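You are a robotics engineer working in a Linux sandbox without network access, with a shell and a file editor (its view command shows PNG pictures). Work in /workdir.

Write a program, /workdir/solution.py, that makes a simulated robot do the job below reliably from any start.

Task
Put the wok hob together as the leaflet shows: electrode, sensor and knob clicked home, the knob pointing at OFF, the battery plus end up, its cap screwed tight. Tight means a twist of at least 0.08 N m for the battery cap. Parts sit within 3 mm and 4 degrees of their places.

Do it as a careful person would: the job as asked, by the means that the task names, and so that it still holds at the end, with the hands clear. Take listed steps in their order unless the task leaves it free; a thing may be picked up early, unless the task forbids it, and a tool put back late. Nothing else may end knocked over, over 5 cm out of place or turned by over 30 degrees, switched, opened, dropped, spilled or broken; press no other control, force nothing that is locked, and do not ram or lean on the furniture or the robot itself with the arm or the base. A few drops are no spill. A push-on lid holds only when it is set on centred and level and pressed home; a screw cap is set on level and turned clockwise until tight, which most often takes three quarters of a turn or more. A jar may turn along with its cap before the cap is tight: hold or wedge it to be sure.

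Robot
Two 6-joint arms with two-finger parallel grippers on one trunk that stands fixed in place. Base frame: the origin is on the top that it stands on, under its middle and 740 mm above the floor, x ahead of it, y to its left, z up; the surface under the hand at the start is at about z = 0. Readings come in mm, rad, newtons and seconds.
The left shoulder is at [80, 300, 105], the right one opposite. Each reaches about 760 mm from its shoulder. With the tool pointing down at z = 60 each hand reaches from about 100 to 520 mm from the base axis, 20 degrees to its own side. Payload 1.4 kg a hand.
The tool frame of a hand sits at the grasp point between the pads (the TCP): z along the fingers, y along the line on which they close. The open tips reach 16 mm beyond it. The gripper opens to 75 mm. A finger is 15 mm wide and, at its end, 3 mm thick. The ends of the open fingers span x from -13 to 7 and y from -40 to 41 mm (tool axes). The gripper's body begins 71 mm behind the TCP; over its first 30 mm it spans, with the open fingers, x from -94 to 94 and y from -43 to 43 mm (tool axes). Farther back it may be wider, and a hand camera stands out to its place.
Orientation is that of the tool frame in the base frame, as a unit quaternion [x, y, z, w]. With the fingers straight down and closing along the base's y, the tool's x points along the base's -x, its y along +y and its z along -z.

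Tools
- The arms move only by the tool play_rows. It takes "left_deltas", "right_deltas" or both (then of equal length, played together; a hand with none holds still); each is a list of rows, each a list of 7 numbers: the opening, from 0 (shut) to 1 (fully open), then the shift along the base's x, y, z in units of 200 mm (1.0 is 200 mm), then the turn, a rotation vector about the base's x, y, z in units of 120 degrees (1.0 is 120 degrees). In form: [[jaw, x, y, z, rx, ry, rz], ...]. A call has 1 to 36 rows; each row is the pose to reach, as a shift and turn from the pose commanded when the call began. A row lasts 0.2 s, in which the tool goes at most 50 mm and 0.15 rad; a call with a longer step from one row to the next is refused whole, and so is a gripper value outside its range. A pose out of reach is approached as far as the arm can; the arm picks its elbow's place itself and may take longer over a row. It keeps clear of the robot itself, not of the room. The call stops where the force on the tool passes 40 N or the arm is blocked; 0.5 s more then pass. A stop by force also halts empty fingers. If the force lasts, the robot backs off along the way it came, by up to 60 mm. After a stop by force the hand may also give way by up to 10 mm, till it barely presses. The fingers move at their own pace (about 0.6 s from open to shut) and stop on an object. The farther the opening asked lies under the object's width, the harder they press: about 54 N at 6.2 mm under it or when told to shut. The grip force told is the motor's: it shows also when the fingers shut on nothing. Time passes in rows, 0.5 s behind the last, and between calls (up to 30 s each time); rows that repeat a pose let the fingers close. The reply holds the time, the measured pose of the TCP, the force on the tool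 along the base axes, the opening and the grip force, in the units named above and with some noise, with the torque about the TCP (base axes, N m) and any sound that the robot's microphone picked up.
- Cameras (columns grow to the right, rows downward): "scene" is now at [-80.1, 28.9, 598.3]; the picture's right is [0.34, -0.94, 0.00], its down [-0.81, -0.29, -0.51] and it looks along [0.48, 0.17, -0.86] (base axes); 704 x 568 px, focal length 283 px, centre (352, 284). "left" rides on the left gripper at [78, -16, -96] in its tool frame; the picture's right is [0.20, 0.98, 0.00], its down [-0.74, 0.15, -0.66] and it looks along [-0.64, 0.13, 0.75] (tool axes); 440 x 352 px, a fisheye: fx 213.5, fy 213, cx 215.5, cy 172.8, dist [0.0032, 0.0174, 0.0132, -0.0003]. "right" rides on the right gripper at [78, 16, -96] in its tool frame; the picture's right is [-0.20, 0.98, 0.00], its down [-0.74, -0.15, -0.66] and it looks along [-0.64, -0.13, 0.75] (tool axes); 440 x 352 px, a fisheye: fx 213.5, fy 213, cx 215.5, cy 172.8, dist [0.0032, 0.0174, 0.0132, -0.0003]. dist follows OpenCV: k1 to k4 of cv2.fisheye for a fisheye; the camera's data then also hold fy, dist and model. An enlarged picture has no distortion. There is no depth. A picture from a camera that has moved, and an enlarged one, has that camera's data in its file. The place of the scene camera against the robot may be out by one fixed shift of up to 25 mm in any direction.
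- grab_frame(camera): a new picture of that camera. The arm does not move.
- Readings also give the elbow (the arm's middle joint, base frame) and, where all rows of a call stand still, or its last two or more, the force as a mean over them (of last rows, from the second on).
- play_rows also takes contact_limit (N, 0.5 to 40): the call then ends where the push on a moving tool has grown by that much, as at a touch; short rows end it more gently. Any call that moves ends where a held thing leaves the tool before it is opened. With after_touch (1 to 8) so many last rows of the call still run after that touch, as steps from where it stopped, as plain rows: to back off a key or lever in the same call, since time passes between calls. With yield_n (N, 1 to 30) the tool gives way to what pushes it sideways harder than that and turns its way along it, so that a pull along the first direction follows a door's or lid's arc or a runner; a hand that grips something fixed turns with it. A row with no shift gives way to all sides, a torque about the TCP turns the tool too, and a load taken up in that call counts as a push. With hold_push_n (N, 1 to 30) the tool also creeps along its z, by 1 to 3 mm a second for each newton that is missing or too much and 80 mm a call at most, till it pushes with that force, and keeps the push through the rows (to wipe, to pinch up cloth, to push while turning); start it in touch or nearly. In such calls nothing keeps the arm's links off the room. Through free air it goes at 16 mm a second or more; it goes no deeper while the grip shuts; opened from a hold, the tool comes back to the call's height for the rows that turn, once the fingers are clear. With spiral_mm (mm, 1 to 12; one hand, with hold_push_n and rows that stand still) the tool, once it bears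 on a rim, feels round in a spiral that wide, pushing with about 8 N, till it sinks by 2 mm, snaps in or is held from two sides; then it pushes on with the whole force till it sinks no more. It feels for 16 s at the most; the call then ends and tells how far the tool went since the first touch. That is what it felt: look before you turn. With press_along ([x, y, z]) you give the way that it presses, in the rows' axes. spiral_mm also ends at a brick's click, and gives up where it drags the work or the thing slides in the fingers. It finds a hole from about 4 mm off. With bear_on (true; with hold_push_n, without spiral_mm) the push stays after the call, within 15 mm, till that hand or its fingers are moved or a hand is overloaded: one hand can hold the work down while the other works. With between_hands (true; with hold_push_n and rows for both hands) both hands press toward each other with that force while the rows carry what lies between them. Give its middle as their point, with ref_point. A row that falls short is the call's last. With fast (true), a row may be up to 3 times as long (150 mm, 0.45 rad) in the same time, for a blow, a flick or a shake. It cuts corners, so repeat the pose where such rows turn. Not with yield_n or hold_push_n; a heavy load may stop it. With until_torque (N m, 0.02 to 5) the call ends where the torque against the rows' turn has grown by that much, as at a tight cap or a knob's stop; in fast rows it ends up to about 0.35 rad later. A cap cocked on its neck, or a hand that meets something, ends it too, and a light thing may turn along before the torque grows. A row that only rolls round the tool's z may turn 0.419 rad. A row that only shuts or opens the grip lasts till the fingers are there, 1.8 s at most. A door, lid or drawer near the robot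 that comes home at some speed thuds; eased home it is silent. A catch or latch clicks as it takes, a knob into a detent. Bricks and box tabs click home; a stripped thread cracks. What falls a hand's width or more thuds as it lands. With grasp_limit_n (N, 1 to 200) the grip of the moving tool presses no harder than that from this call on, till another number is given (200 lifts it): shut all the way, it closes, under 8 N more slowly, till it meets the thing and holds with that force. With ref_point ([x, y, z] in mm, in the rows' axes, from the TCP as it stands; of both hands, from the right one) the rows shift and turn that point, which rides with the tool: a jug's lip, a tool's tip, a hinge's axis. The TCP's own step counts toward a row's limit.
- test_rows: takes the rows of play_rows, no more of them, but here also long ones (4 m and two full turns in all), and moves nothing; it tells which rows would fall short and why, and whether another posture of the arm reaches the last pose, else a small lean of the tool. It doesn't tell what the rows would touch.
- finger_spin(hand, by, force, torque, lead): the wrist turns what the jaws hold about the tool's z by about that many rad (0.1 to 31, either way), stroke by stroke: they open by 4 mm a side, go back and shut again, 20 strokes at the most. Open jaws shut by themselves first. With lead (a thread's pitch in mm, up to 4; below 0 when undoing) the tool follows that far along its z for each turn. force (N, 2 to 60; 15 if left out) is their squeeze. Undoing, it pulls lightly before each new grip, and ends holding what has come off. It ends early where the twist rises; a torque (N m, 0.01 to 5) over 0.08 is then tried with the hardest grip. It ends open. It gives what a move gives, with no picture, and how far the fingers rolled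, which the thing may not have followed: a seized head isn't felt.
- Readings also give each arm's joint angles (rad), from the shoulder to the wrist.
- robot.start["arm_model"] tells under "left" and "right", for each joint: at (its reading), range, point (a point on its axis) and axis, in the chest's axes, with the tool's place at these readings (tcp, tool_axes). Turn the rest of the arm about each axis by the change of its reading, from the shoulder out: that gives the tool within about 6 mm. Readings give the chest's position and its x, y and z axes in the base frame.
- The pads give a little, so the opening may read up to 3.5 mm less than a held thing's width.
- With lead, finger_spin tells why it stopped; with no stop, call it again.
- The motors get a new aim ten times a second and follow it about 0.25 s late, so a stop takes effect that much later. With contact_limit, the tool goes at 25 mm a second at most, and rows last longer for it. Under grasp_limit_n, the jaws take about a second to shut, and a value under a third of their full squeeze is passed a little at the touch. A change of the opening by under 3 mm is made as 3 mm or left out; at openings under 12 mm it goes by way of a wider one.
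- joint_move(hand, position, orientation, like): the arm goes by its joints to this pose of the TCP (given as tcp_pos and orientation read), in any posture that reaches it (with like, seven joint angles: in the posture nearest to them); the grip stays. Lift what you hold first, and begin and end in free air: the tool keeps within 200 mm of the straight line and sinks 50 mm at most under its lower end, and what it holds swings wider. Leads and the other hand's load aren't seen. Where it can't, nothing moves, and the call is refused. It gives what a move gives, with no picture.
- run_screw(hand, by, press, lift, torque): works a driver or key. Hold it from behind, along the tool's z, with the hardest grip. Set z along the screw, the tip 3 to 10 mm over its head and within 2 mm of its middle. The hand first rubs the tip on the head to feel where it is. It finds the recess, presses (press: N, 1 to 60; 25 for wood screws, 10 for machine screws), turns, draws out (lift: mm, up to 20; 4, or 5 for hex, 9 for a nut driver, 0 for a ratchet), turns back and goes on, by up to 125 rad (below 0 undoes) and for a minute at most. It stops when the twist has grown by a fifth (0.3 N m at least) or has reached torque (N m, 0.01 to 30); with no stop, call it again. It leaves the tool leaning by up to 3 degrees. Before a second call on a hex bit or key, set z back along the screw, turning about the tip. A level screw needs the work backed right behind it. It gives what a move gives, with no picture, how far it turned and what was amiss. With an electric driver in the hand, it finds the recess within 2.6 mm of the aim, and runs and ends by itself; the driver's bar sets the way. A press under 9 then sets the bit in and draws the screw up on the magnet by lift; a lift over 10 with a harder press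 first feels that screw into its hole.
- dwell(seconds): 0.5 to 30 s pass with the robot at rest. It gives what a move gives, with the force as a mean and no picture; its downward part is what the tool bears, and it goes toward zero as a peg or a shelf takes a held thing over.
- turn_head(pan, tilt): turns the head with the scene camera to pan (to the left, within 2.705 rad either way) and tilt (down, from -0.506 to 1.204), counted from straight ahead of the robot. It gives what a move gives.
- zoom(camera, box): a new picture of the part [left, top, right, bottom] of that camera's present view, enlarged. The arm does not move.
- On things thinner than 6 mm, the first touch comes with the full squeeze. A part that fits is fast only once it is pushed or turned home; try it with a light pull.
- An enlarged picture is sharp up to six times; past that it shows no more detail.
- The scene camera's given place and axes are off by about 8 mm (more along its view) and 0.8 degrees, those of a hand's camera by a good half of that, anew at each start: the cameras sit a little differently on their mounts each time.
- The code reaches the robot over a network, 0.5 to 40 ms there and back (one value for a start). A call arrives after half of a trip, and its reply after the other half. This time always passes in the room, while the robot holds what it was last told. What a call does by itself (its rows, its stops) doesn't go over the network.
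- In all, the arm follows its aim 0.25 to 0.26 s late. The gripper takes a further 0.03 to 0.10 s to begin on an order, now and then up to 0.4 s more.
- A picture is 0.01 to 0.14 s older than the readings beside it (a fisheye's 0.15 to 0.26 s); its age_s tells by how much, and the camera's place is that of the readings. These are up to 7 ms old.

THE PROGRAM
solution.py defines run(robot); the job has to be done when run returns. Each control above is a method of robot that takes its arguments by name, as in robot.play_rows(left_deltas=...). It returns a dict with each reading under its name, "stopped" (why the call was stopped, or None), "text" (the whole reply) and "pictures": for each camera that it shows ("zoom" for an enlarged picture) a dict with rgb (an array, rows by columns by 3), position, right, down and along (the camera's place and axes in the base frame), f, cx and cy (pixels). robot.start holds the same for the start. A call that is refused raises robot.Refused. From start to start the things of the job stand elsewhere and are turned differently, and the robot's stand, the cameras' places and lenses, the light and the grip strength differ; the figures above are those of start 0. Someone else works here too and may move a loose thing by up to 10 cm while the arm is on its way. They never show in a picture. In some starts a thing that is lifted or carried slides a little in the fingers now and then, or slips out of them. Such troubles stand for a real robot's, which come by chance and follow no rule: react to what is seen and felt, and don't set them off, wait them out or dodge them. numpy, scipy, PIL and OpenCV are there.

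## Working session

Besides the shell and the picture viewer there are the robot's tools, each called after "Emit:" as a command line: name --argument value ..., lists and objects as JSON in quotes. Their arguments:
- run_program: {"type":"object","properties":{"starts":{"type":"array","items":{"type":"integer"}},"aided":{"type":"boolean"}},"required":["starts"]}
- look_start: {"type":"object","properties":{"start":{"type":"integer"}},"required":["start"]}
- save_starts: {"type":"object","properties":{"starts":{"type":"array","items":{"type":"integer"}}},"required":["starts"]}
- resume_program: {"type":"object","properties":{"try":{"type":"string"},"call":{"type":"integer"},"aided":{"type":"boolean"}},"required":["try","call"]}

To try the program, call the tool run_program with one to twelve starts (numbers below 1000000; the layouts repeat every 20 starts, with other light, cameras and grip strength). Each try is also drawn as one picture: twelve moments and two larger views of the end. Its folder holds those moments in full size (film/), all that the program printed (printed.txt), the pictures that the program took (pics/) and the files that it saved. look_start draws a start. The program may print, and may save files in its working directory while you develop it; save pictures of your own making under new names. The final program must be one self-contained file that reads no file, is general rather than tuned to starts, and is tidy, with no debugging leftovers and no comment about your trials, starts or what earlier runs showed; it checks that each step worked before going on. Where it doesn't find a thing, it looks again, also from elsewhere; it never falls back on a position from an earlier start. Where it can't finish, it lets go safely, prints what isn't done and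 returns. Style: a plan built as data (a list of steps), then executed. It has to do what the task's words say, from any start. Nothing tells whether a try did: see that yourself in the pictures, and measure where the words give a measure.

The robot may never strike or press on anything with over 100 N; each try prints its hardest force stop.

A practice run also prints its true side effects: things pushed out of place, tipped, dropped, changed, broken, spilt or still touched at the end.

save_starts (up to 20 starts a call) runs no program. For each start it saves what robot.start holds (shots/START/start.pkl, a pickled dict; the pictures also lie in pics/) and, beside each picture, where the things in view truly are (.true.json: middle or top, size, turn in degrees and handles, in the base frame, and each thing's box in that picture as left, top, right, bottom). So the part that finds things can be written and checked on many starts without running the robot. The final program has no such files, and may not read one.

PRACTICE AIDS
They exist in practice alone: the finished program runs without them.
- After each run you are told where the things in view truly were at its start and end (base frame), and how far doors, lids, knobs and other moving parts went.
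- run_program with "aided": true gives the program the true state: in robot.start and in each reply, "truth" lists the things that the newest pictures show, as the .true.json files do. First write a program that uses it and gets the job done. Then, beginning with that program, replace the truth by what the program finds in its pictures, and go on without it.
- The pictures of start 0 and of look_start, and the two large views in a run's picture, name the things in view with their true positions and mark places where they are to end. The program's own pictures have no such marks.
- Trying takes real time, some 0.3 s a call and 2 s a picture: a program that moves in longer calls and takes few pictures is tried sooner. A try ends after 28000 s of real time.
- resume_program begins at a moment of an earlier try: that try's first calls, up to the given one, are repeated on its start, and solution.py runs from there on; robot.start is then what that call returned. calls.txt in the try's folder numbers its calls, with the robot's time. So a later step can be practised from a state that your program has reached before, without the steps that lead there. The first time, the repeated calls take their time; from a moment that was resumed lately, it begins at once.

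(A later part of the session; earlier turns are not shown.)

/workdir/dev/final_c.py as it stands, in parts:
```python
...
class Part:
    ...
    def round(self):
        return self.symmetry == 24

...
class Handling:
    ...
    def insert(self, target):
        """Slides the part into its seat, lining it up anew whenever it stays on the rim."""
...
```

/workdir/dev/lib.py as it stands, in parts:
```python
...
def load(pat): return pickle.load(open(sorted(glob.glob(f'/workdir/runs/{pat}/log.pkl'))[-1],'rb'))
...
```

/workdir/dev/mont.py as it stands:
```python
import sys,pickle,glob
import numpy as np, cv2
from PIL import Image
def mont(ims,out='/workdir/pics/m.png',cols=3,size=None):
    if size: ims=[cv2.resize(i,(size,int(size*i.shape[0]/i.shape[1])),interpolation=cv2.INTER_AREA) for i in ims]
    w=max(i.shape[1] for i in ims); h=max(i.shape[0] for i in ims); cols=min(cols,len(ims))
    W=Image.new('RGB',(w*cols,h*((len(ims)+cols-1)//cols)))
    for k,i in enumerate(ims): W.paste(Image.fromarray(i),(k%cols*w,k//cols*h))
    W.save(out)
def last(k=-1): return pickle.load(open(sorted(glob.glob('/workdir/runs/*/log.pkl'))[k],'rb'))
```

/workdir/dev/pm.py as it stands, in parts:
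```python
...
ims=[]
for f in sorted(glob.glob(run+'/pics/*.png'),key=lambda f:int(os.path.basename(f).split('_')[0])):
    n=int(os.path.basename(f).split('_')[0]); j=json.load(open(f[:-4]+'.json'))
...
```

View /workdir/pics/m.png

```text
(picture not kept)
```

```bash
cd /workdir; python3 - <<'E'
import glob,os,json,numpy as np
run='runs/044_start175'
for f in sorted(glob.glob(run+'/pics/*.json'),key=lambda f:int(os.path.basename(f).split('_')[0])):
    if 'true' in f: continue
    n=int(os.path.basename(f).split('_')[0]); j=json.load(open(f))
    scene=j['position'][2]>560 and j['position'][0]<0
    if not scene and 150<n<600: print(n,np.round(j['position']).astype(int),np.round(j['along'],2), j.get('time'), end=' | ')
print(j.keys())
E
wc -l src/*.py
```

```text
168 [353 154  77] [ 0.13 -0.9   0.41] None | 170 [353 154  77] [ 0.13 -0.9   0.41] None | 177 [ 147 -399  139] [ 0.42  0.59 -0.69] None | 205 [ 120 -197  241] [ 0.55 -0.17 -0.82] None | 206 [ 120 -197  241] [ 0.55 -0.17 -0.82] None | 207 [ 120 -197  241] [ 0.55 -0.17 -0.82] None | 208 [ 120 -197  241] [ 0.55 -0.17 -0.82] None | 211 [290 236 260] [ 0.13  0.35 -0.93] None | 212 [290 236 260] [ 0.13  0.35 -0.93] None | 213 [290 236 259] [ 0.13  0.35 -0.93] None | 214 [290 236 259] [ 0.13  0.35 -0.93] None | 218 [412 320 304] [-0.11  0.3  -0.95] None | 219 [412 320 304] [-0.11  0.3  -0.95] None | 220 [412 320 304] [-0.11  0.3  -0.95] None | 221 [412 320 304] [-0.11  0.3  -0.95] None | 225 [ 322 -243  246] [-0.14 -0.39 -0.91] None | 226 [ 322 -243  246] [-0.14 -0.39 -0.91] None | 227 [ 322 -243  246] [-0.14 -0.39 -0.91] None | 228 [ 322 -243  246] [-0.14 -0.39 -0.91] None | 230 [ 480 -295  290] [-0.21 -0.23 -0.95] None | 231 [ 480 -295  290] [-0.21 -0.23 -0.95] None | 232 [ 480 -295  290] [-0.21 -0.23 -0.95]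 None | 233 [ 480 -295  290] [-0.21 -0.23 -0.95] None | 235 [180 -56 293] [ 0.01 -0.31 -0.95] None | 236 [180 -56 293] [ 0.01 -0.31 -0.95] None | 237 [180 -56 293] [ 0.01 -0.31 -0.95] None | 238 [180 -56 293] [ 0.01 -0.31 -0.95] None | 242 [147 155 262] [ 0.19  0.22 -0.96] None | 243 [147 155 262] [ 0.19  0.22 -0.96] None | 244 [147 155 262] [ 0.19  0.22 -0.96] None | 245 [147 155 262] [ 0.19  0.22 -0.96] None | 248 [ 284 -397  251] [ 0.11  0.3  -0.95] None | 249 [ 284 -397  250] [ 0.11  0.3  -0.95] None | 250 [ 284 -397  250] [ 0.11  0.3  -0.95] None | 251 [ 284 -397  250] [ 0.11  0.3  -0.95] None | 255 [274 349 260] [-0.04  0.34 -0.94] None | 256 [274 349 260] [-0.04  0.34 -0.94] None | 257 [274 349 260] [-0.04  0.34 -0.94] None | 258 [274 349 260] [-0.04  0.34 -0.94] None | 260 [421 174 303] [-0.01  0.32 -0.95] None | 261 [421 174 303] [-0.01  0.32 -0.95] None | 262 [421 174 303] [-0.01  0.32 -0.95] None | 263 [421 174 303] [-0.01  0.32 -0.95] None | 267 [174 202 292] [ 0.21 -0.28 -0.94] None | 268 [174 202 292] [ 0.21 -0.28 -0.94] None | 269 [174 202 292] [ 0.21 -0.28 -0.94] None | 270 [174 202 292] [ 0.21 -0.28 -0.94] None | 273 [  95 -148  261] [ 0.28  0.15 -0.95] None | 274 [  95 -148  261] [ 0.28  0.15 -0.95] None | 275 [  95 -148  261] [ 0.28  0.15 -0.95] None | 276 [  95 -148  261] [ 0.28  0.15 -0.95] None | 277 [  95 -148  261] [ 0.28  0.15 -0.95] None | 278 [  95 -148  261] [ 0.28  0.15 -0.95] None | 282 [ 328 -173  296] [ 0.03 -0.34 -0.94] None | 283 [ 328 -173  296] [ 0.03 -0.34 -0.94] None | 284 [ 328 -173  296] [ 0.03 -0.34 -0.94] None | 285 [ 328 -173  296] [ 0.03 -0.34 -0.94] None | 286 [ 328 -173  296] [ 0.03 -0.34 -0.94] None | 287 [ 328 -173  296] [ 0.03 -0.34 -0.94] None | 290 [138  76 260] [ 0.32  0.1  -0.94] None | 291 [138  76 260] [ 0.32  0.1  -0.94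] None | 292 [138  76 260] [ 0.32  0.1  -0.94] None | 293 [138  76 260] [ 0.32  0.1  -0.94] None | 295 [266 138 258] [ 0.16  0.36 -0.92] None | 296 [266 138 258] [ 0.16  0.36 -0.92] None | 297 [266 138 258] [ 0.16  0.36 -0.92] None | 298 [266 138 258] [ 0.16  0.36 -0.92] None | 299 [266 138 258] [ 0.16  0.36 -0.92] None | 300 [266 138 258] [ 0.16  0.36 -0.92] None | 302 [433 383 256] [-0.18  0.32 -0.93] None | 303 [433 383 256] [-0.18  0.32 -0.93] None | 304 [433 383 256] [-0.18  0.32 -0.93] None | 305 [433 383 256] [-0.18  0.32 -0.93] None | 309 [ 462 -183  291] [-0.1  -0.28 -0.95] None | 310 [ 462 -183  291] [-0.1  -0.28 -0.95] None | 311 [ 462 -183  291] [-0.1  -0.28 -0.95] None | 312 [ 462 -183  291] [-0.1  -0.28 -0.95] None | 314 [ 440 -381  290] [-0.39 -0.22 -0.9 ] None | 315 [ 440 -381  290] [-0.39 -0.22 -0.9 ] None | 316 [ 440 -381  290] [-0.39 -0.22 -0.9 ] None | 317 [ 440 -381  290] [-0.39 -0.22 -0.9 ] None | 319 [ 204 -128  293] [-0.01 -0.29 -0.96] None | 320 [ 204 -128  293] [-0.01 -0.29 -0.96] None | 321 [ 204 -128  293] [-0.01 -0.29 -0.96] None | 322 [ 204 -128  293] [-0.01 -0.29 -0.96] None | 323 [ 204 -128  293] [-0.01 -0.29 -0.96] None | 324 [ 204 -128  293] [-0.01 -0.29 -0.96] None | 328 [144 252 245] [ 0.49  0.34 -0.8 ] None | 329 [144 252 245] [ 0.49  0.34 -0.8 ] None | 330 [144 252 245] [ 0.49  0.34 -0.8 ] None | 331 [144 252 245] [ 0.49  0.34 -0.8 ] None | 332 [144 252 245] [ 0.49  0.34 -0.8 ] None | 334 [460 235 305] [-0.07  0.36 -0.93] None | 335 [460 235 305] [-0.07  0.36 -0.93] None | 336 [460 235 305] [-0.07  0.36 -0.93] None | 337 [460 235 305] [-0.07  0.36 -0.93] None | 341 [336 -88 256] [ 0.18  0.03 -0.98] None | 343 [336 -88 256] [ 0.18  0.03 -0.98] None | 369 [ 121 -205  243] [ 0.57  0.04 -0.82] None | 370 [ 121 -205  243] [ 0.57  0.04 -0.82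] None | 371 [ 121 -205  243] [ 0.57  0.04 -0.82] None | 372 [ 121 -205  243] [ 0.57  0.04 -0.82] None | 373 [ 121 -205  243] [ 0.57  0.04 -0.82] None | 374 [ 121 -205  243] [ 0.57  0.04 -0.82] None | 377 [292 236 260] [ 0.13  0.36 -0.93] None | 378 [292 236 260] [ 0.13  0.36 -0.93] None | 379 [292 236 260] [ 0.13  0.36 -0.93] None | 380 [292 236 260] [ 0.13  0.36 -0.93] None | 383 [412 319 305] [-0.11  0.3  -0.95] None | 384 [412 319 305] [-0.11  0.3  -0.95] None | 385 [412 319 305] [-0.11  0.3  -0.95] None | 386 [412 319 305] [-0.11  0.3  -0.95] None | 390 [ 462 -276  293] [-0.13 -0.3  -0.95] None | 391 [ 462 -276  293] [-0.13 -0.3  -0.95] None | 392 [ 462 -276  293] [-0.13 -0.3  -0.95] None | 393 [ 462 -276  293] [-0.13 -0.3  -0.95] None | 395 [ 370 -193  246] [-0.19 -0.35 -0.91] None | 396 [ 370 -193  246] [-0.19 -0.35 -0.91] None | 397 [ 370 -193  246] [-0.19 -0.35 -0.91] None | 398 [ 370 -193  246] [-0.19 -0.35 -0.91] None | 399 [ 370 -193  246] [-0.19 -0.35 -0.91] None | 400 [ 370 -193  246] [-0.19 -0.35 -0.91] None | 403 [148  44 263] [ 0.28  0.03 -0.96] None | 404 [148  44 263] [ 0.28  0.03 -0.96] None | 405 [148  44 263] [ 0.28  0.03 -0.96] None | 406 [148  44 263] [ 0.28  0.03 -0.96] None | 408 [100 193 245] [ 0.57  0.15 -0.81] None | 409 [100 193 245] [ 0.57  0.15 -0.81] None | 410 [100 193 245] [ 0.57  0.15 -0.81] None | 411 [100 193 245] [ 0.57  0.15 -0.81] None | 413 [289 335 259] [-0.12  0.39 -0.91] None | 414 [289 335 259] [-0.12  0.39 -0.91] None | 415 [289 335 259] [-0.12  0.39 -0.91] None | 416 [289 335 259] [-0.12  0.39 -0.91] None | 418 [423 173 304] [-0.01  0.32 -0.95] None | 419 [423 173 304] [-0.01  0.32 -0.95] None | 420 [423 173 304] [-0.01  0.32 -0.95] None | 421 [423 173 304] [-0.01  0.32 -0.95] None | 425 [114 128 297] [ 0.27 -0.18 -0.95] None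 | 426 [114 128 297] [ 0.27 -0.18 -0.95] None | 427 [114 128 297] [ 0.27 -0.18 -0.95] None | 428 [114 128 297] [ 0.27 -0.18 -0.95] None | 430 [ 378 -372  291] [-0.38 -0.22 -0.9 ] None | 431 [ 378 -372  291] [-0.38 -0.22 -0.9 ] None | 432 [ 378 -372  291] [-0.38 -0.22 -0.9 ] None | 433 [ 378 -372  291] [-0.38 -0.22 -0.9 ] None | 436 [ 172 -221  261] [ 0.21  0.19 -0.96] None | 437 [ 172 -221  261] [ 0.21  0.19 -0.96] None | 438 [ 172 -221  261] [ 0.21  0.19 -0.96] None | 439 [ 172 -221  261] [ 0.21  0.19 -0.96] None | 443 [ 171 -350  186] [-0.17 -0.01 -0.98] None | 449 [ 175 -352  168] [-0.19 -0.01 -0.98] None | 459 [ 178 -353  187] [-0.19  0.01 -0.98] None | 486 [ 115 -197  245] [ 0.55 -0.16 -0.82] None | 487 [ 115 -197  245] [ 0.55 -0.16 -0.82] None | 488 [ 115 -197  245] [ 0.55 -0.16 -0.82] None | 489 [ 115 -197  245] [ 0.55 -0.16 -0.82] None | 492 [291 236 260] [ 0.12  0.36 -0.93] None | 493 [291 236 260] [ 0.12  0.36 -0.93] None | 494 [291 236 260] [ 0.12  0.36 -0.93] None | 495 [291 236 260] [ 0.12  0.36 -0.93] None | 498 [411 319 305] [-0.11  0.3  -0.95] None | 499 [411 319 305] [-0.11  0.3  -0.95] None | 500 [411 319 305] [-0.11  0.3  -0.95] None | 501 [411 319 305] [-0.11  0.3  -0.95] None | 524 [ 114 -196  245] [ 0.54 -0.16 -0.82] None | 525 [ 114 -196  245] [ 0.54 -0.16 -0.82] None | 526 [ 114 -196  245] [ 0.54 -0.16 -0.82] None | 527 [ 114 -196  245] [ 0.54 -0.16 -0.82] None | 530 [291 236 260] [ 0.12  0.36 -0.93] None | 531 [291 236 260] [ 0.12  0.36 -0.93] None | 532 [291 236 260] [ 0.12  0.36 -0.93] None | 533 [291 236 260] [ 0.12  0.36 -0.93] None | 536 [411 319 305] [-0.11  0.3  -0.95] None | 537 [411 319 305] [-0.11  0.3  -0.95] None | 538 [411 319 305] [-0.11  0.3  -0.95] None | 539 [411 319 305] [-0.11  0.3  -0.95] None | 542 [ 465 -278  295] [-0.13 -0.28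 -0.95] None | 543 [ 465 -278  295] [-0.13 -0.28 -0.95] None | 544 [ 465 -278  295] [-0.13 -0.28 -0.95] None | 545 [ 465 -278  295] [-0.13 -0.28 -0.95] None | 547 [173 -51 250] [ 0.08 -0.38 -0.92] None | 548 [173 -51 250] [ 0.08 -0.38 -0.92] None | 549 [173 -51 250] [ 0.08 -0.38 -0.92] None | 550 [173 -51 250] [ 0.08 -0.38 -0.92] None | 554 [146 155 261] [ 0.19  0.22 -0.96] None | 555 [146 155 261] [ 0.19  0.22 -0.96] None | 556 [146 155 261] [ 0.19  0.22 -0.96] None | 557 [146 155 261] [ 0.19  0.22 -0.96] None | 560 [ 314 -202  253] [ 0.   -0.39 -0.92] None | 561 [ 314 -202  253] [ 0.   -0.39 -0.92] None | 562 [ 314 -202  253] [ 0.   -0.39 -0.92] None | 563 [ 314 -202  253] [ 0.   -0.39 -0.92] None | 566 [275 350 260] [-0.05  0.33 -0.94] None | 567 [275 350 260] [-0.05  0.33 -0.94] None | 568 [275 350 260] [-0.05  0.33 -0.94] None | 569 [275 350 260] [-0.05  0.33 -0.94] None | 571 [422 174 305] [-0.01  0.32 -0.95] None | 572 [422 174 305] [-0.01  0.32 -0.95] None | 573 [422 174 305] [-0.01  0.32 -0.95] None | 574 [422 174 305] [-0.01  0.32 -0.95] None | 578 [179 201 296] [ 0.2  -0.26 -0.94] None | 579 [179 201 296] [ 0.2  -0.26 -0.94] None | 580 [179 201 296] [ 0.2  -0.26 -0.94] None | 581 [179 201 296] [ 0.2  -0.26 -0.94] None | 584 [133  67 260] [ 0.32  0.1  -0.94] None | 585 [133  67 260] [ 0.32  0.1  -0.94] None | 586 [133  67 260] [ 0.32  0.1  -0.94] None | 587 [133  67 260] [ 0.32  0.1  -0.94] None | 590 [ 351 -388  254] [ 0.1   0.29 -0.95] None | 591 [ 351 -388  254] [ 0.1   0.29 -0.95] None | 592 [ 351 -388  254] [ 0.1   0.29 -0.95] None | 593 [ 351 -388  254] [ 0.1   0.29 -0.95] None | 595 [ 163 -230  245] [-0.1   0.54 -0.84] None | 596 [ 163 -230  245] [-0.1   0.54 -0.84] None | 597 [ 163 -230  245] [-0.1   0.54 -0.84] None | 598 [ 163 -230  245] [-0.1   0.54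 -0.84] None | 599 [ 163 -230  245] [-0.1   0.54 -0.84] None | dict_keys(['position', 'right', 'down', 'along', 'f', 'cx', 'cy', 'age_s'])
   254 src/a_geom.py
    74 src/b_shapes.py
   233 src/c_vision.py
   301 src/d_arm.py
   364 src/e_cell.py
   145 src/f_parts.py
    95 src/g_look.py
   304 src/g_search.py
   260 src/h_plan.py
   407 src/i_work.py
    86 src/j_main.py
    54 src/y_dev.py
  2577 total
```

```bash
cd /workdir; cat src/g_search.py; cat src/j_main.py
```

```text
# ---------------------------------------------------------------- searching for parts

# Ranges of lightness, redness and blueness, as logarithms against the colour of the board's wood.
PAINTS = {'black': ((-3, -0.1), (-0.23, -0.08), (0.24, 0.45)), 'white': ((-0.1, 1.2), (-0.24, -0.12), (0.21, 0.38)),
          'brass': ((-0.8, 0.9), (-0.13, 0.2), (-0.65, -0.24)), 'copper': ((-0.9, 0.5), (0.15, 0.5), (-0.62, -0.06)),
          'green': ((-1, 0.3), (-0.95, -0.35), (-0.3, 0.1)), 'red': ((-1.3, -0.2), (0.55, 1.1), (0.08, 0.34)),
          'steel': ((-0.45, 0.3), (-0.2, -0.09), (0.155, 0.27))}
SHINY = ('brass', 'copper', 'steel', 'white')
CLEAR_FIT, FAIR_FIT, POOR_FIT = 0.8, 0.6, 0.4
WORK_AREA = np.array([(-330.0, -480), (210, 520)])


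def likeness(rgb, wood, paint):
    """How much colours look like a paint, from 0 to 1."""
    r, g, b = np.moveaxis(np.log((rgb + 8) / np.float32(wood + 8)), -1, 0)
    result = 1
    for value, (low, high), soft in zip((g, r - g, b - g - 0.1 * np.minimum(g, 0)), PAINTS[paint], (0.2, 0.06, 0.04)):
        result = result * np.clip(1 + np.minimum(value - low, high - value) / soft, 0, 1)
    return result


class Survey:
    """A plan view of some of the work area, in which parts are looked for by their colours and shapes."""

    def __init__(self, cell, camera, around=None, radius=0, tile=200):
        low, high = WORK_AREA if around is None else np.clip([around[:2] - radius, around[:2] + radius], *WORK_AREA)
        high = np.maximum(high, low + 40)
        middles = grid(low, high, np.ceil((high - low) / tile).astype(int)).reshape(-1, 2)
        views = [cell.look(camera, (*middle, 12), 0.62 * tile) for middle in middles]
        views = [view for view in views if view] or [cell.look(camera, apply(cell.camera_pose(camera), 100 * Z), 100)]
        self.view = view = stitch(views, low, high)
        self.cell, self.robot, wood = cell, views[0].robot, np.median(cell.wood[camera], 0)
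        self.eye, self.small = view.T[:3, 3], view.shrunk(2)
        self.grain = grain(self.small)
        self.paints = {paint: likeness(self.small, wood, paint) * self.small.any(2) for paint in PAINTS}
        self.glare = np.float32(self.small[..., :2].min(2) > 240)
        self.rays = view.rays(grid((0, 0), view.size, view.size // 4))
        x = view.on_level(grid((0, 0), view.size, view.size // 4), 12)[..., 0]
        on_case = cast([(HOB[:1], cell.hob)], self.eye, self.rays.reshape(-1, 3))[1].reshape(x.shape) == 0
        self.unexplained = np.float32(on_case | (x < 160))
        self.explain(self.robot + cell.feet())
        self.in_sight = self.unexplained.copy()
        self.explain([(HOB[2:], cell.hob)] + cell.pieces())

    def explain(self, things):
        which = cast(things, self.eye, self.rays.reshape(-1, 3))[1].reshape(self.unexplained.shape)
        self.unexplained *= cv2.erode(np.float32(which < 0), np.ones((3, 3)))

    def spots(self, part, thorough):
        """Pixels at which there is a patch of the part's colour and size, the likeliest first, and then its seat.

        A thorough search also takes in the tops of other parts and all round the seat."""
        paint, n = part.solids[0].paint, int(part.reach / 2) + 5
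        rays = unit(np.insert(grid((-2 * n - 1,) * 2, (2 * n + 1,) * 2, (2 * n + 1,) * 2), 2, -2000, axis=2))
        own = [i for i, solid in enumerate(part.solids) if solid.paint == paint]
        poses = [T @ spin @ pose(p=-part.middle) for T in part.attitudes()[0] for spin in turns(1 if part.round else 7)]
        hits = [cast([(part.solids, T)], 2000 * Z, rays.reshape(-1, 3))[1] for T in poses]
        shadow = np.isin(hits, own).mean(0).reshape(rays.shape[:2])
        kernel = np.float32(shadow / shadow.sum() - (shadow == 0) / (shadow == 0).sum())
        patches = cv2.resize(self.paints[paint], self.unexplained.shape[::-1], interpolation=cv2.INTER_AREA)
        found = []
        for area in [self.unexplained] + [self.in_sight] * thorough:
            score = cv2.filter2D(patches * area, -1, kernel, borderType=cv2.BORDER_CONSTANT)
            best = peaks(score, int(4 + part.reach / 3))[:int(2 + 110 / part.reach)]
            found += [4 * p + 2 for p in best if score[p[1], p[0]] > 0.15]
        if part.seat is not None:
            around = grid((-100, -100), (100, 100), [5 if thorough and part.reach < 40 else 1] * 2).reshape(-1, 2)
            found += [p for p in self.view.pixels(apply(part.seat, part.middle)) + around if self.view.shows(p)]
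        return found

    def overlap(self, part, T, blockers, reach):
        """How well the part's colours cover those in the picture, for each shift up to reach, and how much of it shows."""
        corners = self.view.pixels(apply(T, part.hull))
        pixels = grid(corners.min(0) - 16, corners.max(0) + 16, [int(26 + part.reach / 4)] * 2).reshape(-1, 2)
        rays = self.view.rays(pixels)
        depth, which = cast([(part.solids, T)], self.eye, rays)
        shows = (depth < cast(blockers, self.eye, rays)[0]) & self.view.shows(pixels)
        paints = np.array([s.paint for s in part.solids])[which]
        around = (which < 0) & (sample(self.unexplained, pixels[None] / 4)[0] > 0.5)
        right, area = np.zeros((2, 2 * reach + 1, 2 * reach + 1))
        for paint in sorted({s.paint for s in part.solids}):
            own, main = shows & (paints == paint), paint == part.solids[0].paint
            maybe = np.maximum(self.paints[paint], 0.7 * self.glare) if paint in SHINY else self.paints[paint]
            right += shifted_sums(maybe, pixels[own] / 2, np.full(own.sum(), 2 - main), reach)
            area += own.sum() * (2 - main)
            if main or paint == 'copper':
                area += shifted_sums(self.paints[paint], pixels[around] / 2, np.full(around.sum(), 0.7), reach)
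        return right / np.maximum(area, 1), shows.sum() / max((which >= 0).sum(), 1)

    def trace(self, part, T, blockers):
        C = inv(self.view.T)
        return Trace(self.view, part.solids, C @ T, [(s, C @ P) for s, P in blockers])

    def slide(self, part, T, blockers, reach):
        """The best match, and the pose with it, as a part at T is shifted by up to reach mm."""
        score = self.overlap(part, T, blockers, reach)[0]
        score *= 0.3 + np.maximum(self.trace(part, T, blockers).agreement(self.grain, 2, reach), 0)
        centre = apply(T, part.middle)
        there = self.view.on_level(self.view.pixels(centre) + 2 * (peaks(score, 1)[0] - reach), centre[2])
        return score.max(), moved(T, there - centre)

    def grounded(self, part, T):
        """The pose along the line of sight at which the part rests on what is under it."""
        centre = apply(T, part.middle)
        way = unit(self.eye - centre)
        shifts = np.outer(np.arange(-40, 60, 0.5), way)
        points = apply(T, np.vstack([part.points, part.hull])) + shifts[:, None]
        room = np.minimum(distance(self.cell.things([part]) + [(UNDER_BOARD, WORLD)], points, 3), points[..., 2]).min(1)
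        free = (room[:-1] > -0.2) | ((room[:-1] > -2) & (room[1:] < room[:-1] + 0.03))
        return moved(T, shifts[free.argmax()]) if free.any() else T

    def refine(self, part, T, blockers, sunk=False):
        """How well the part fits the picture near T, from 0 to 1, and its pose there."""
        C = inv(self.view.T)
        lean = 1 if abs(T[2, 2]) > 0.999 else 3 if abs(T[2, 2]) < 0.01 else 12
        for reaches in ((8, 5), (4, 3)):
            about = pose(p=apply(T, part.middle))
            sight = Sight(self.view, part.solids, lambda x: C @ about @ nudge(x) @ inv(about) @ T,
                          lambda x: [(s, C @ P) for s, P in blockers])
            fit = fit_edges([sight], np.r_[[1 if sunk else 5] * 2, 0.3, lean * DEG, lean * DEG, 12 * DEG], reaches=reaches)
            T = self.view.T @ sight.place(fit.x)
            sunk = sunk and part.radius * norm(T[:2, 2]) < 1.5
            T = T if sunk else self.grounded(part, T)
        colour, seen = self.overlap(part, T, blockers, 0)
        trace = self.trace(part, T, blockers)
        borne = trace.support() - 0.5
        edges = 0.5 + borne @ np.where(trace.outline, 1, 0.5) / max(trace.outline.sum(), 20)
        favour = 0.06 * sunk + 0.05 * (T[2, 2] < -0.99) - 0.003 * lean     # for poses that plainer ones can mimic
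        return edges * min(1, colour.item() + 0.15) * np.clip(3 * seen - 0.8, 0, 1) + favour, T

    def identify(self, part, pixel, attitudes):
        """The best fit of a part, in one of the attitudes, around a pixel."""
        ray, blockers = self.view.rays(pixel), self.cell.things([part])
        ground = self.eye[2] + ray[2] * min(cast(blockers, self.eye, ray[None])[0][0], -self.eye[2] / ray[2])
        blockers = [([s], P) for solids, P in blockers + self.robot for s in solids
                    if norm(np.cross(apply(P, s.centre) - self.eye, ray)) < s.reach + part.reach + 15]
        tries = []
        for T in attitudes:
            height = ground - apply(T, part.hull - part.middle)[:, 2].min()
            T = moved(T, self.view.on_level(pixel, height)) @ pose(p=-part.middle)
            tries.append(self.slide(part, T, blockers, int(7 + part.reach / 5)))
        nests = [pose(p=hole) for hole in HOLDER_HOLES if part.radius < 8] + [part.seat] * (part.seat is not None)
        fits = [self.refine(part, T, blockers, sunk=True) for T in nests
                if norm(self.view.pixels(apply(T, part.middle)) - pixel) < 30]
        for _, T in sorted((t for t in tries if t[0] > 0.22), key=first, reverse=True)[:3]:
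            if not part.round:
                T = max((self.slide(part, T @ spin, blockers, 4) for spin in turns(20 * part.symmetry)[:20]), key=first)[1]
            if abs(T[2, 2]) < 0.9:
                T = max((self.slide(part, moved(T, turn=Z * yaw * DEG), blockers, 4) for yaw in (-8, 0, 8)), key=first)[1]
            fits.append(self.refine(part, T, blockers))
        return max(fits, key=first, default=(0.0, None))

    def find(self, parts, least, thorough=False):
        """Gives a pose to each of the parts that the view shows; the clearest cases are settled first."""
        best = {part: (0.0, None) for part in parts}

        def accept(part, enough):
            quality, T = best[part]
            if quality > 0 and np.mean(distance(self.cell.pieces(), apply(T, part.points), 5) < 2) > 0.5:
                best[part] = 0.0, None
            elif quality > enough:
                part.T = part.tidy(T)
                self.explain([(part.solids, T)])
                note('found', part.name, group, quality, part.centre, np.arccos(T[2, 2]) / DEG, 'true', _true(part.name))  # dev

        for group in range(3):
            for part in sorted((p for p in parts if p.T is None), key=lambda p: -p.reach):
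                for attitudes, pixel in itertools.product(part.attitudes()[group:group + 1], self.spots(part, thorough)):
                    if best[part][0] <= CLEAR_FIT:
                        best[part] = max(best[part], self.identify(part, pixel, attitudes), key=first)
                accept(part, CLEAR_FIT)
        for part in sorted((p for p in parts if p.T is None), key=lambda p: -best[p][0]):
            accept(part, least)

    def misses(self, part):
        """Whether the place where the part was is in plain view and the part isn't there."""
        colour, seen = self.overlap(part, part.T, self.cell.things([part]) + self.robot, 2)
        return seen > 0.9 and colour.max() < 0.45


def lookouts(cell, near):
    """Brings the hands' cameras over the work area, first where the head camera doesn't see, and surveys from there."""
    points = np.insert(grid((-300, -410), (150, 450), (18, 34)).reshape(-1, 2), 2, 14, axis=1)
    eye, parked = cell.lenses['scene'].T[:3, 3], [thing for arm in cell.arms.values() for thing in arm.bulk()]
    points = points[distance(cell.things() + parked + cell.feet(), points + 20 * Z, 20) > 12]
    hidden = cast(cell.things() + parked, eye, unit(points - eye))[0] < norm(points - eye, axis=1)
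    urge = hidden * np.where(points[:, 0] < -130, 1, 0.3) + 0.01
    urge *= 1 + 5 * sum(norm(points - p, axis=1) < 130 for p in near)
    close = norm(points[:, None] - points, axis=2) < 85
    while urge.any():
        group = close[np.argmax(close @ urge)]
        target, urge[group] = np.average(points[group], 0, urge[group]), 0
        for arm in sorted(cell.arms.values(), key=lambda a: norm(apply(a.base(), a.foot) - target)):
            cell.park(cell.other(arm))
            options = cell.viewpoints(arm, target, (240, 290), (55, 70, 85), 110)
            eyes = (arm.frames(options)[6] @ arm.mount())[:, :3, 3]
            costs = norm(options - arm.q, axis=1) / 10 - unit(eyes - target)[:, 2]
            q = next((q for q in options[np.argsort(costs)[:3]] if cell.route(arm, q, arm.opening)), None)
            if q is not None:
                cell.travel(arm, q)
                yield Survey(cell, arm.hand, target, 125, 125)
                break


def search(cell, parts, patience=None):
    """Looks for parts: near where they were, then everywhere with the arms away, then from so many lookouts.

    With no end to its patience, it settles for a poor likeness at last."""
    near = [part.last_seen for part in parts if part.last_seen is not None]

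    def surveys():
        for spot in near:
            yield Survey(cell, 'scene', spot, 190), CLEAR_FIT
        cell.clear_view()
        whole = Survey(cell, 'scene')
        yield whole, FAIR_FIT
        if near:
            yield whole, CLEAR_FIT, True
        for close in itertools.islice(lookouts(cell, near), patience):
            yield close, FAIR_FIT
        if patience is None:
            yield whole, POOR_FIT, True

    for survey, *terms in surveys():
        survey.find(parts, *terms)
        if all(part.T is not None for part in parts):
            return


def locate_hob(cell, widely):
    """How well the head camera makes out the hob, and the hob's pose."""
    view = cell.look('scene', apply(cell.hob, HOB[0].corners), 110 if widely else 15)
    C, middle, guesses, found = inv(view.T), apply(cell.hob, CASE_TOP * Z), [cell.hob], []
    blockers = [(s, C @ P) for s, P in view.robot + cell.pieces()]
    for yaw in range(-30, 31, 6) if widely else ():
        T = moved(cell.hob, turn=Z * yaw * DEG)
        shift, = Trace(view, HOB, C @ T).slides(120 * view.focal[0] / norm(middle - view.T[:3, 3]))
        guesses.append(moved(T, view.on_level(view.pixels(middle) + shift, CASE_TOP) - middle))
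    for T in guesses:
        sight = Sight(view, HOB, lambda x: C @ T @ nudge(x), lambda x: blockers)
        fit = fit_edges([sight], (10, 10, 0.001, 1e-6, 1e-6, 0.1), reaches=(10, 5, 3))
        found.append((fit.share * min(1, sum(fit.counts) / 80), T @ nudge(fit.x)))
    return max(found, key=first)


def follow_hob(cell):
    """Makes sure that the hob stands where it stood, or else gives it and its seated parts their new poses."""
    def shifted(T):
        return norm(apply(T, HOB[0].corners) - apply(cell.hob, HOB[0].corners), axis=1).max() > 1.5

    share, T = locate_hob(cell, False)
    note('HOB', share, gap(WORLD, T) * [1, 1, 1, 57, 57, 57])  # dev
    if share < 0.6 or shifted(T):
        cell.clear_view()
        share, T = locate_hob(cell, True)
        note('HOB WIDE', share, gap(WORLD, T) * [1, 1, 1, 57, 57, 57])  # dev
        if share > 0.6 and shifted(T):
            before, cell.hob = cell.hob, T
            cell.hob = locate_hob(cell, False)[1]
            for part in (p for p in cell.parts.values() if p.seated):
                part.T = cell.hob @ inv(before) @ part.T


def review_seats(cell):
    """Makes sure that the parts that merely rest in their seats are still there, and finds those that aren't."""
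    resting = [part for part in cell.parts.values() if part.seated and not part.fast]
    view, excusable = resting and cell.look('scene', apply(cell.hob, HOB[0].corners), 15), 0.5
    if all(lacking(cell, part, view) < excusable for part in resting):
        return
    cell.clear_view()
    while resting:
        lack, part = max(((lacking(cell, part), part) for part in resting), key=first)
        note('LACK', part.name, lack)  # dev
        if lack < excusable:
            return
        seat = part.T
        resting.remove(part)
        part.lose()
        search(cell, [part], 1)
        if part.T is None and lack > 0.6:
            return
        if part.T is None or norm(part.centre - part.last_seen) < 3:
            part.T, part.seated = seat, True
        else:
            excusable = 0.3


def review(cell):
    """Makes sure that the parts are still where they were seen, and finds those that aren't."""
    def lost():
        return [part for part in cell.parts.values() if part.T is None and part.last_seen is not None]

    follow_hob(cell)
    survey = Survey(cell, 'scene', tile=540)
    gone = [p for p in cell.parts.values() if p.T is not None and not (p.seated or p.fast) and survey.misses(p)]
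    for part in gone:
        note('GONE', part.name, part.centre, _true(part.name))  # dev
        part.lose()
    if gone:
        search(cell, lost(), 3)
    if not lost():
        review_seats(cell)


# ---------------------------------------------------------------- the plan

PLAN = [Step('electrode', WHITE_SOCKET, height=79, depth=9, rise=29, fixing='click'),
        Step('sensor', BRASS_SOCKET, height=79, depth=9, rise=29, fixing='click'),
        Step('burner head', BURNER, height=79.7, depth=12.3, rise=34),
        Step('flame ring', BURNER, height=98, depth=5, rise=42),
        Step('ring cover', BURNER, height=105.5, depth=7, rise=35),
        Step('crown', BURNER, height=110, depth=10, rise=30, into='burner head'),
        Step('crown cover', BURNER, height=125, depth=7, rise=27, into='crown'),
        Step('collar', SPINDLE, height=72, depth=22, rise=39, drop=3),
        Step('battery', WELL, height=42, depth=41, rise=50, drop=12, play=2),
        Step('knob', SPINDLE, height=82, depth=12.5, rise=33, fixing='click'),
        Step('battery cap', WELL, height=73, depth=10.4, rise=42, fixing='screw'),
        Step('wok stand', BURNER, height=72, depth=6, rise=88)]
ATTEMPTS = 12


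def in_the_way(cell, step):
    """The parts of later steps that lie over a step's seat, and with them its own if it does, the highest first."""
    own, spot = cell.parts[step.part], step.seat(cell)[:3, 3]
    parts = [cell.parts[later.part] for later in PLAN[PLAN.index(step):]]
    parts = [p for p in parts if p.T is not None and not p.fast and p.attempts < ATTEMPTS // 2
             and p.centre[2] > max(spot[2], CASE_TOP) and norm((p.centre - spot)[:2]) < p.radius + own.radius]
    return sorted(parts, key=lambda p: -apply(p.T, p.hull)[:, 2].max()) if parts != [own] else []


def attempt(cell, step):
    """Makes one move toward a step's end: clears its seat, or brings its part there or to a better place to take it."""
    part = cell.parts[step.part]
    part.seat = step.seat(cell)
    if part.T is not None and not step.is_done(cell) and any(set_aside(cell, p) for p in in_the_way(cell, step)):
        return
    part.attempts += 1
    if part.T is None:
        search(cell, [part])
        if part.T is None:
            part.attempts += ATTEMPTS // 3
            raise Trouble(f'the {part.name} is not to be found')
        if in_the_way(cell, step):
            return
    if not step.is_done(cell):
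        press = part.shoulder and step.is_in(cell) and plan_press(cell, part, step.stop(cell))
        carry = press or plan_carry(cell, part, step.stop(cell))
        if carry:
            Handling(cell, step, carry).run()
        else:
            shove(cell, part)
    part.seated = step.is_done(cell)


def assemble(cell):
    cell.raise_arms()
    cell.find_hob()
    for arm in cell.arms.values():
        cell.calibrate(arm)
        cell.park(arm)
    search(cell, list(cell.parts.values()), 4)
    work(cell)  # dev
def work(cell):  # dev
    while True:
        _LOG.setdefault('states', {})[len(_LOG['calls'])] = _state(cell); note('STATE')  # dev
        with suppress(*MISHAPS):
            review(cell)
        step = next((step for step in PLAN if not cell.parts[step.part].seated), None)
        if step is None or cell.parts[step.part].attempts >= ATTEMPTS:
            return
        try:
            attempt(cell, step)
        except MISHAPS as trouble:
            note('TROUBLE', trouble)  # dev
            print(f'{step.part}: {trouble}')


def run(robot):
    cell = Cell(robot)
    try:
        assemble(cell)
    except MISHAPS as trouble:
        print(trouble)
    finally:  # dev
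        _save()  # dev
    for arm in cell.arms.values():
        with suppress(*MISHAPS):
            cell.park(arm)
    left = [step.part for step in PLAN if not cell.parts[step.part].seated]
    print('Not done: ' + ', '.join(left) if left else 'The hob is assembled.')
```

```bash
cd /workdir; python3 - <<'E'
import sys; sys.path.insert(0,'dev')
import glob,os,json,numpy as np,cv2
from PIL import Image
from mont import mont
run='runs/044_start175'
ims=[]
for f in sorted(glob.glob(run+'/pics/*.png'),key=lambda f:int(os.path.basename(f).split('_')[0])):
    n=int(os.path.basename(f).split('_')[0]); j=json.load(open(f[:-4]+'.json'))
    if n>170 and j['position'][2]<225:
        print(n,np.round(j['position']).astype(int), end=' | ')
        im=np.array(Image.open(f).convert('RGB')); s=200/max(im.shape[:2]); im=cv2.resize(im,None,fx=s,fy=s,interpolation=cv2.INTER_AREA)
        cv2.putText(im,f'{n}',(2,12),0,.45,(255,255,0)); ims.append(im)
print(len(ims)); mont(ims[:36],cols=6)
E
```

```text
177 [ 147 -399  139] | 443 [ 171 -350  186] | 449 [ 175 -352  168] | 459 [ 178 -353  187] | 655 [429  57 131] | 657 [429  57 131] | 800 [ 181 -336  185] | 806 [ 185 -339  167] | 817 [ 187 -339  184] | 1124 [ 178 -350  188] | 1131 [ 183 -351  167] | 1142 [ 183 -350  189] | 1334 [430  59 132] | 1336 [430  59 132] | 14
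```

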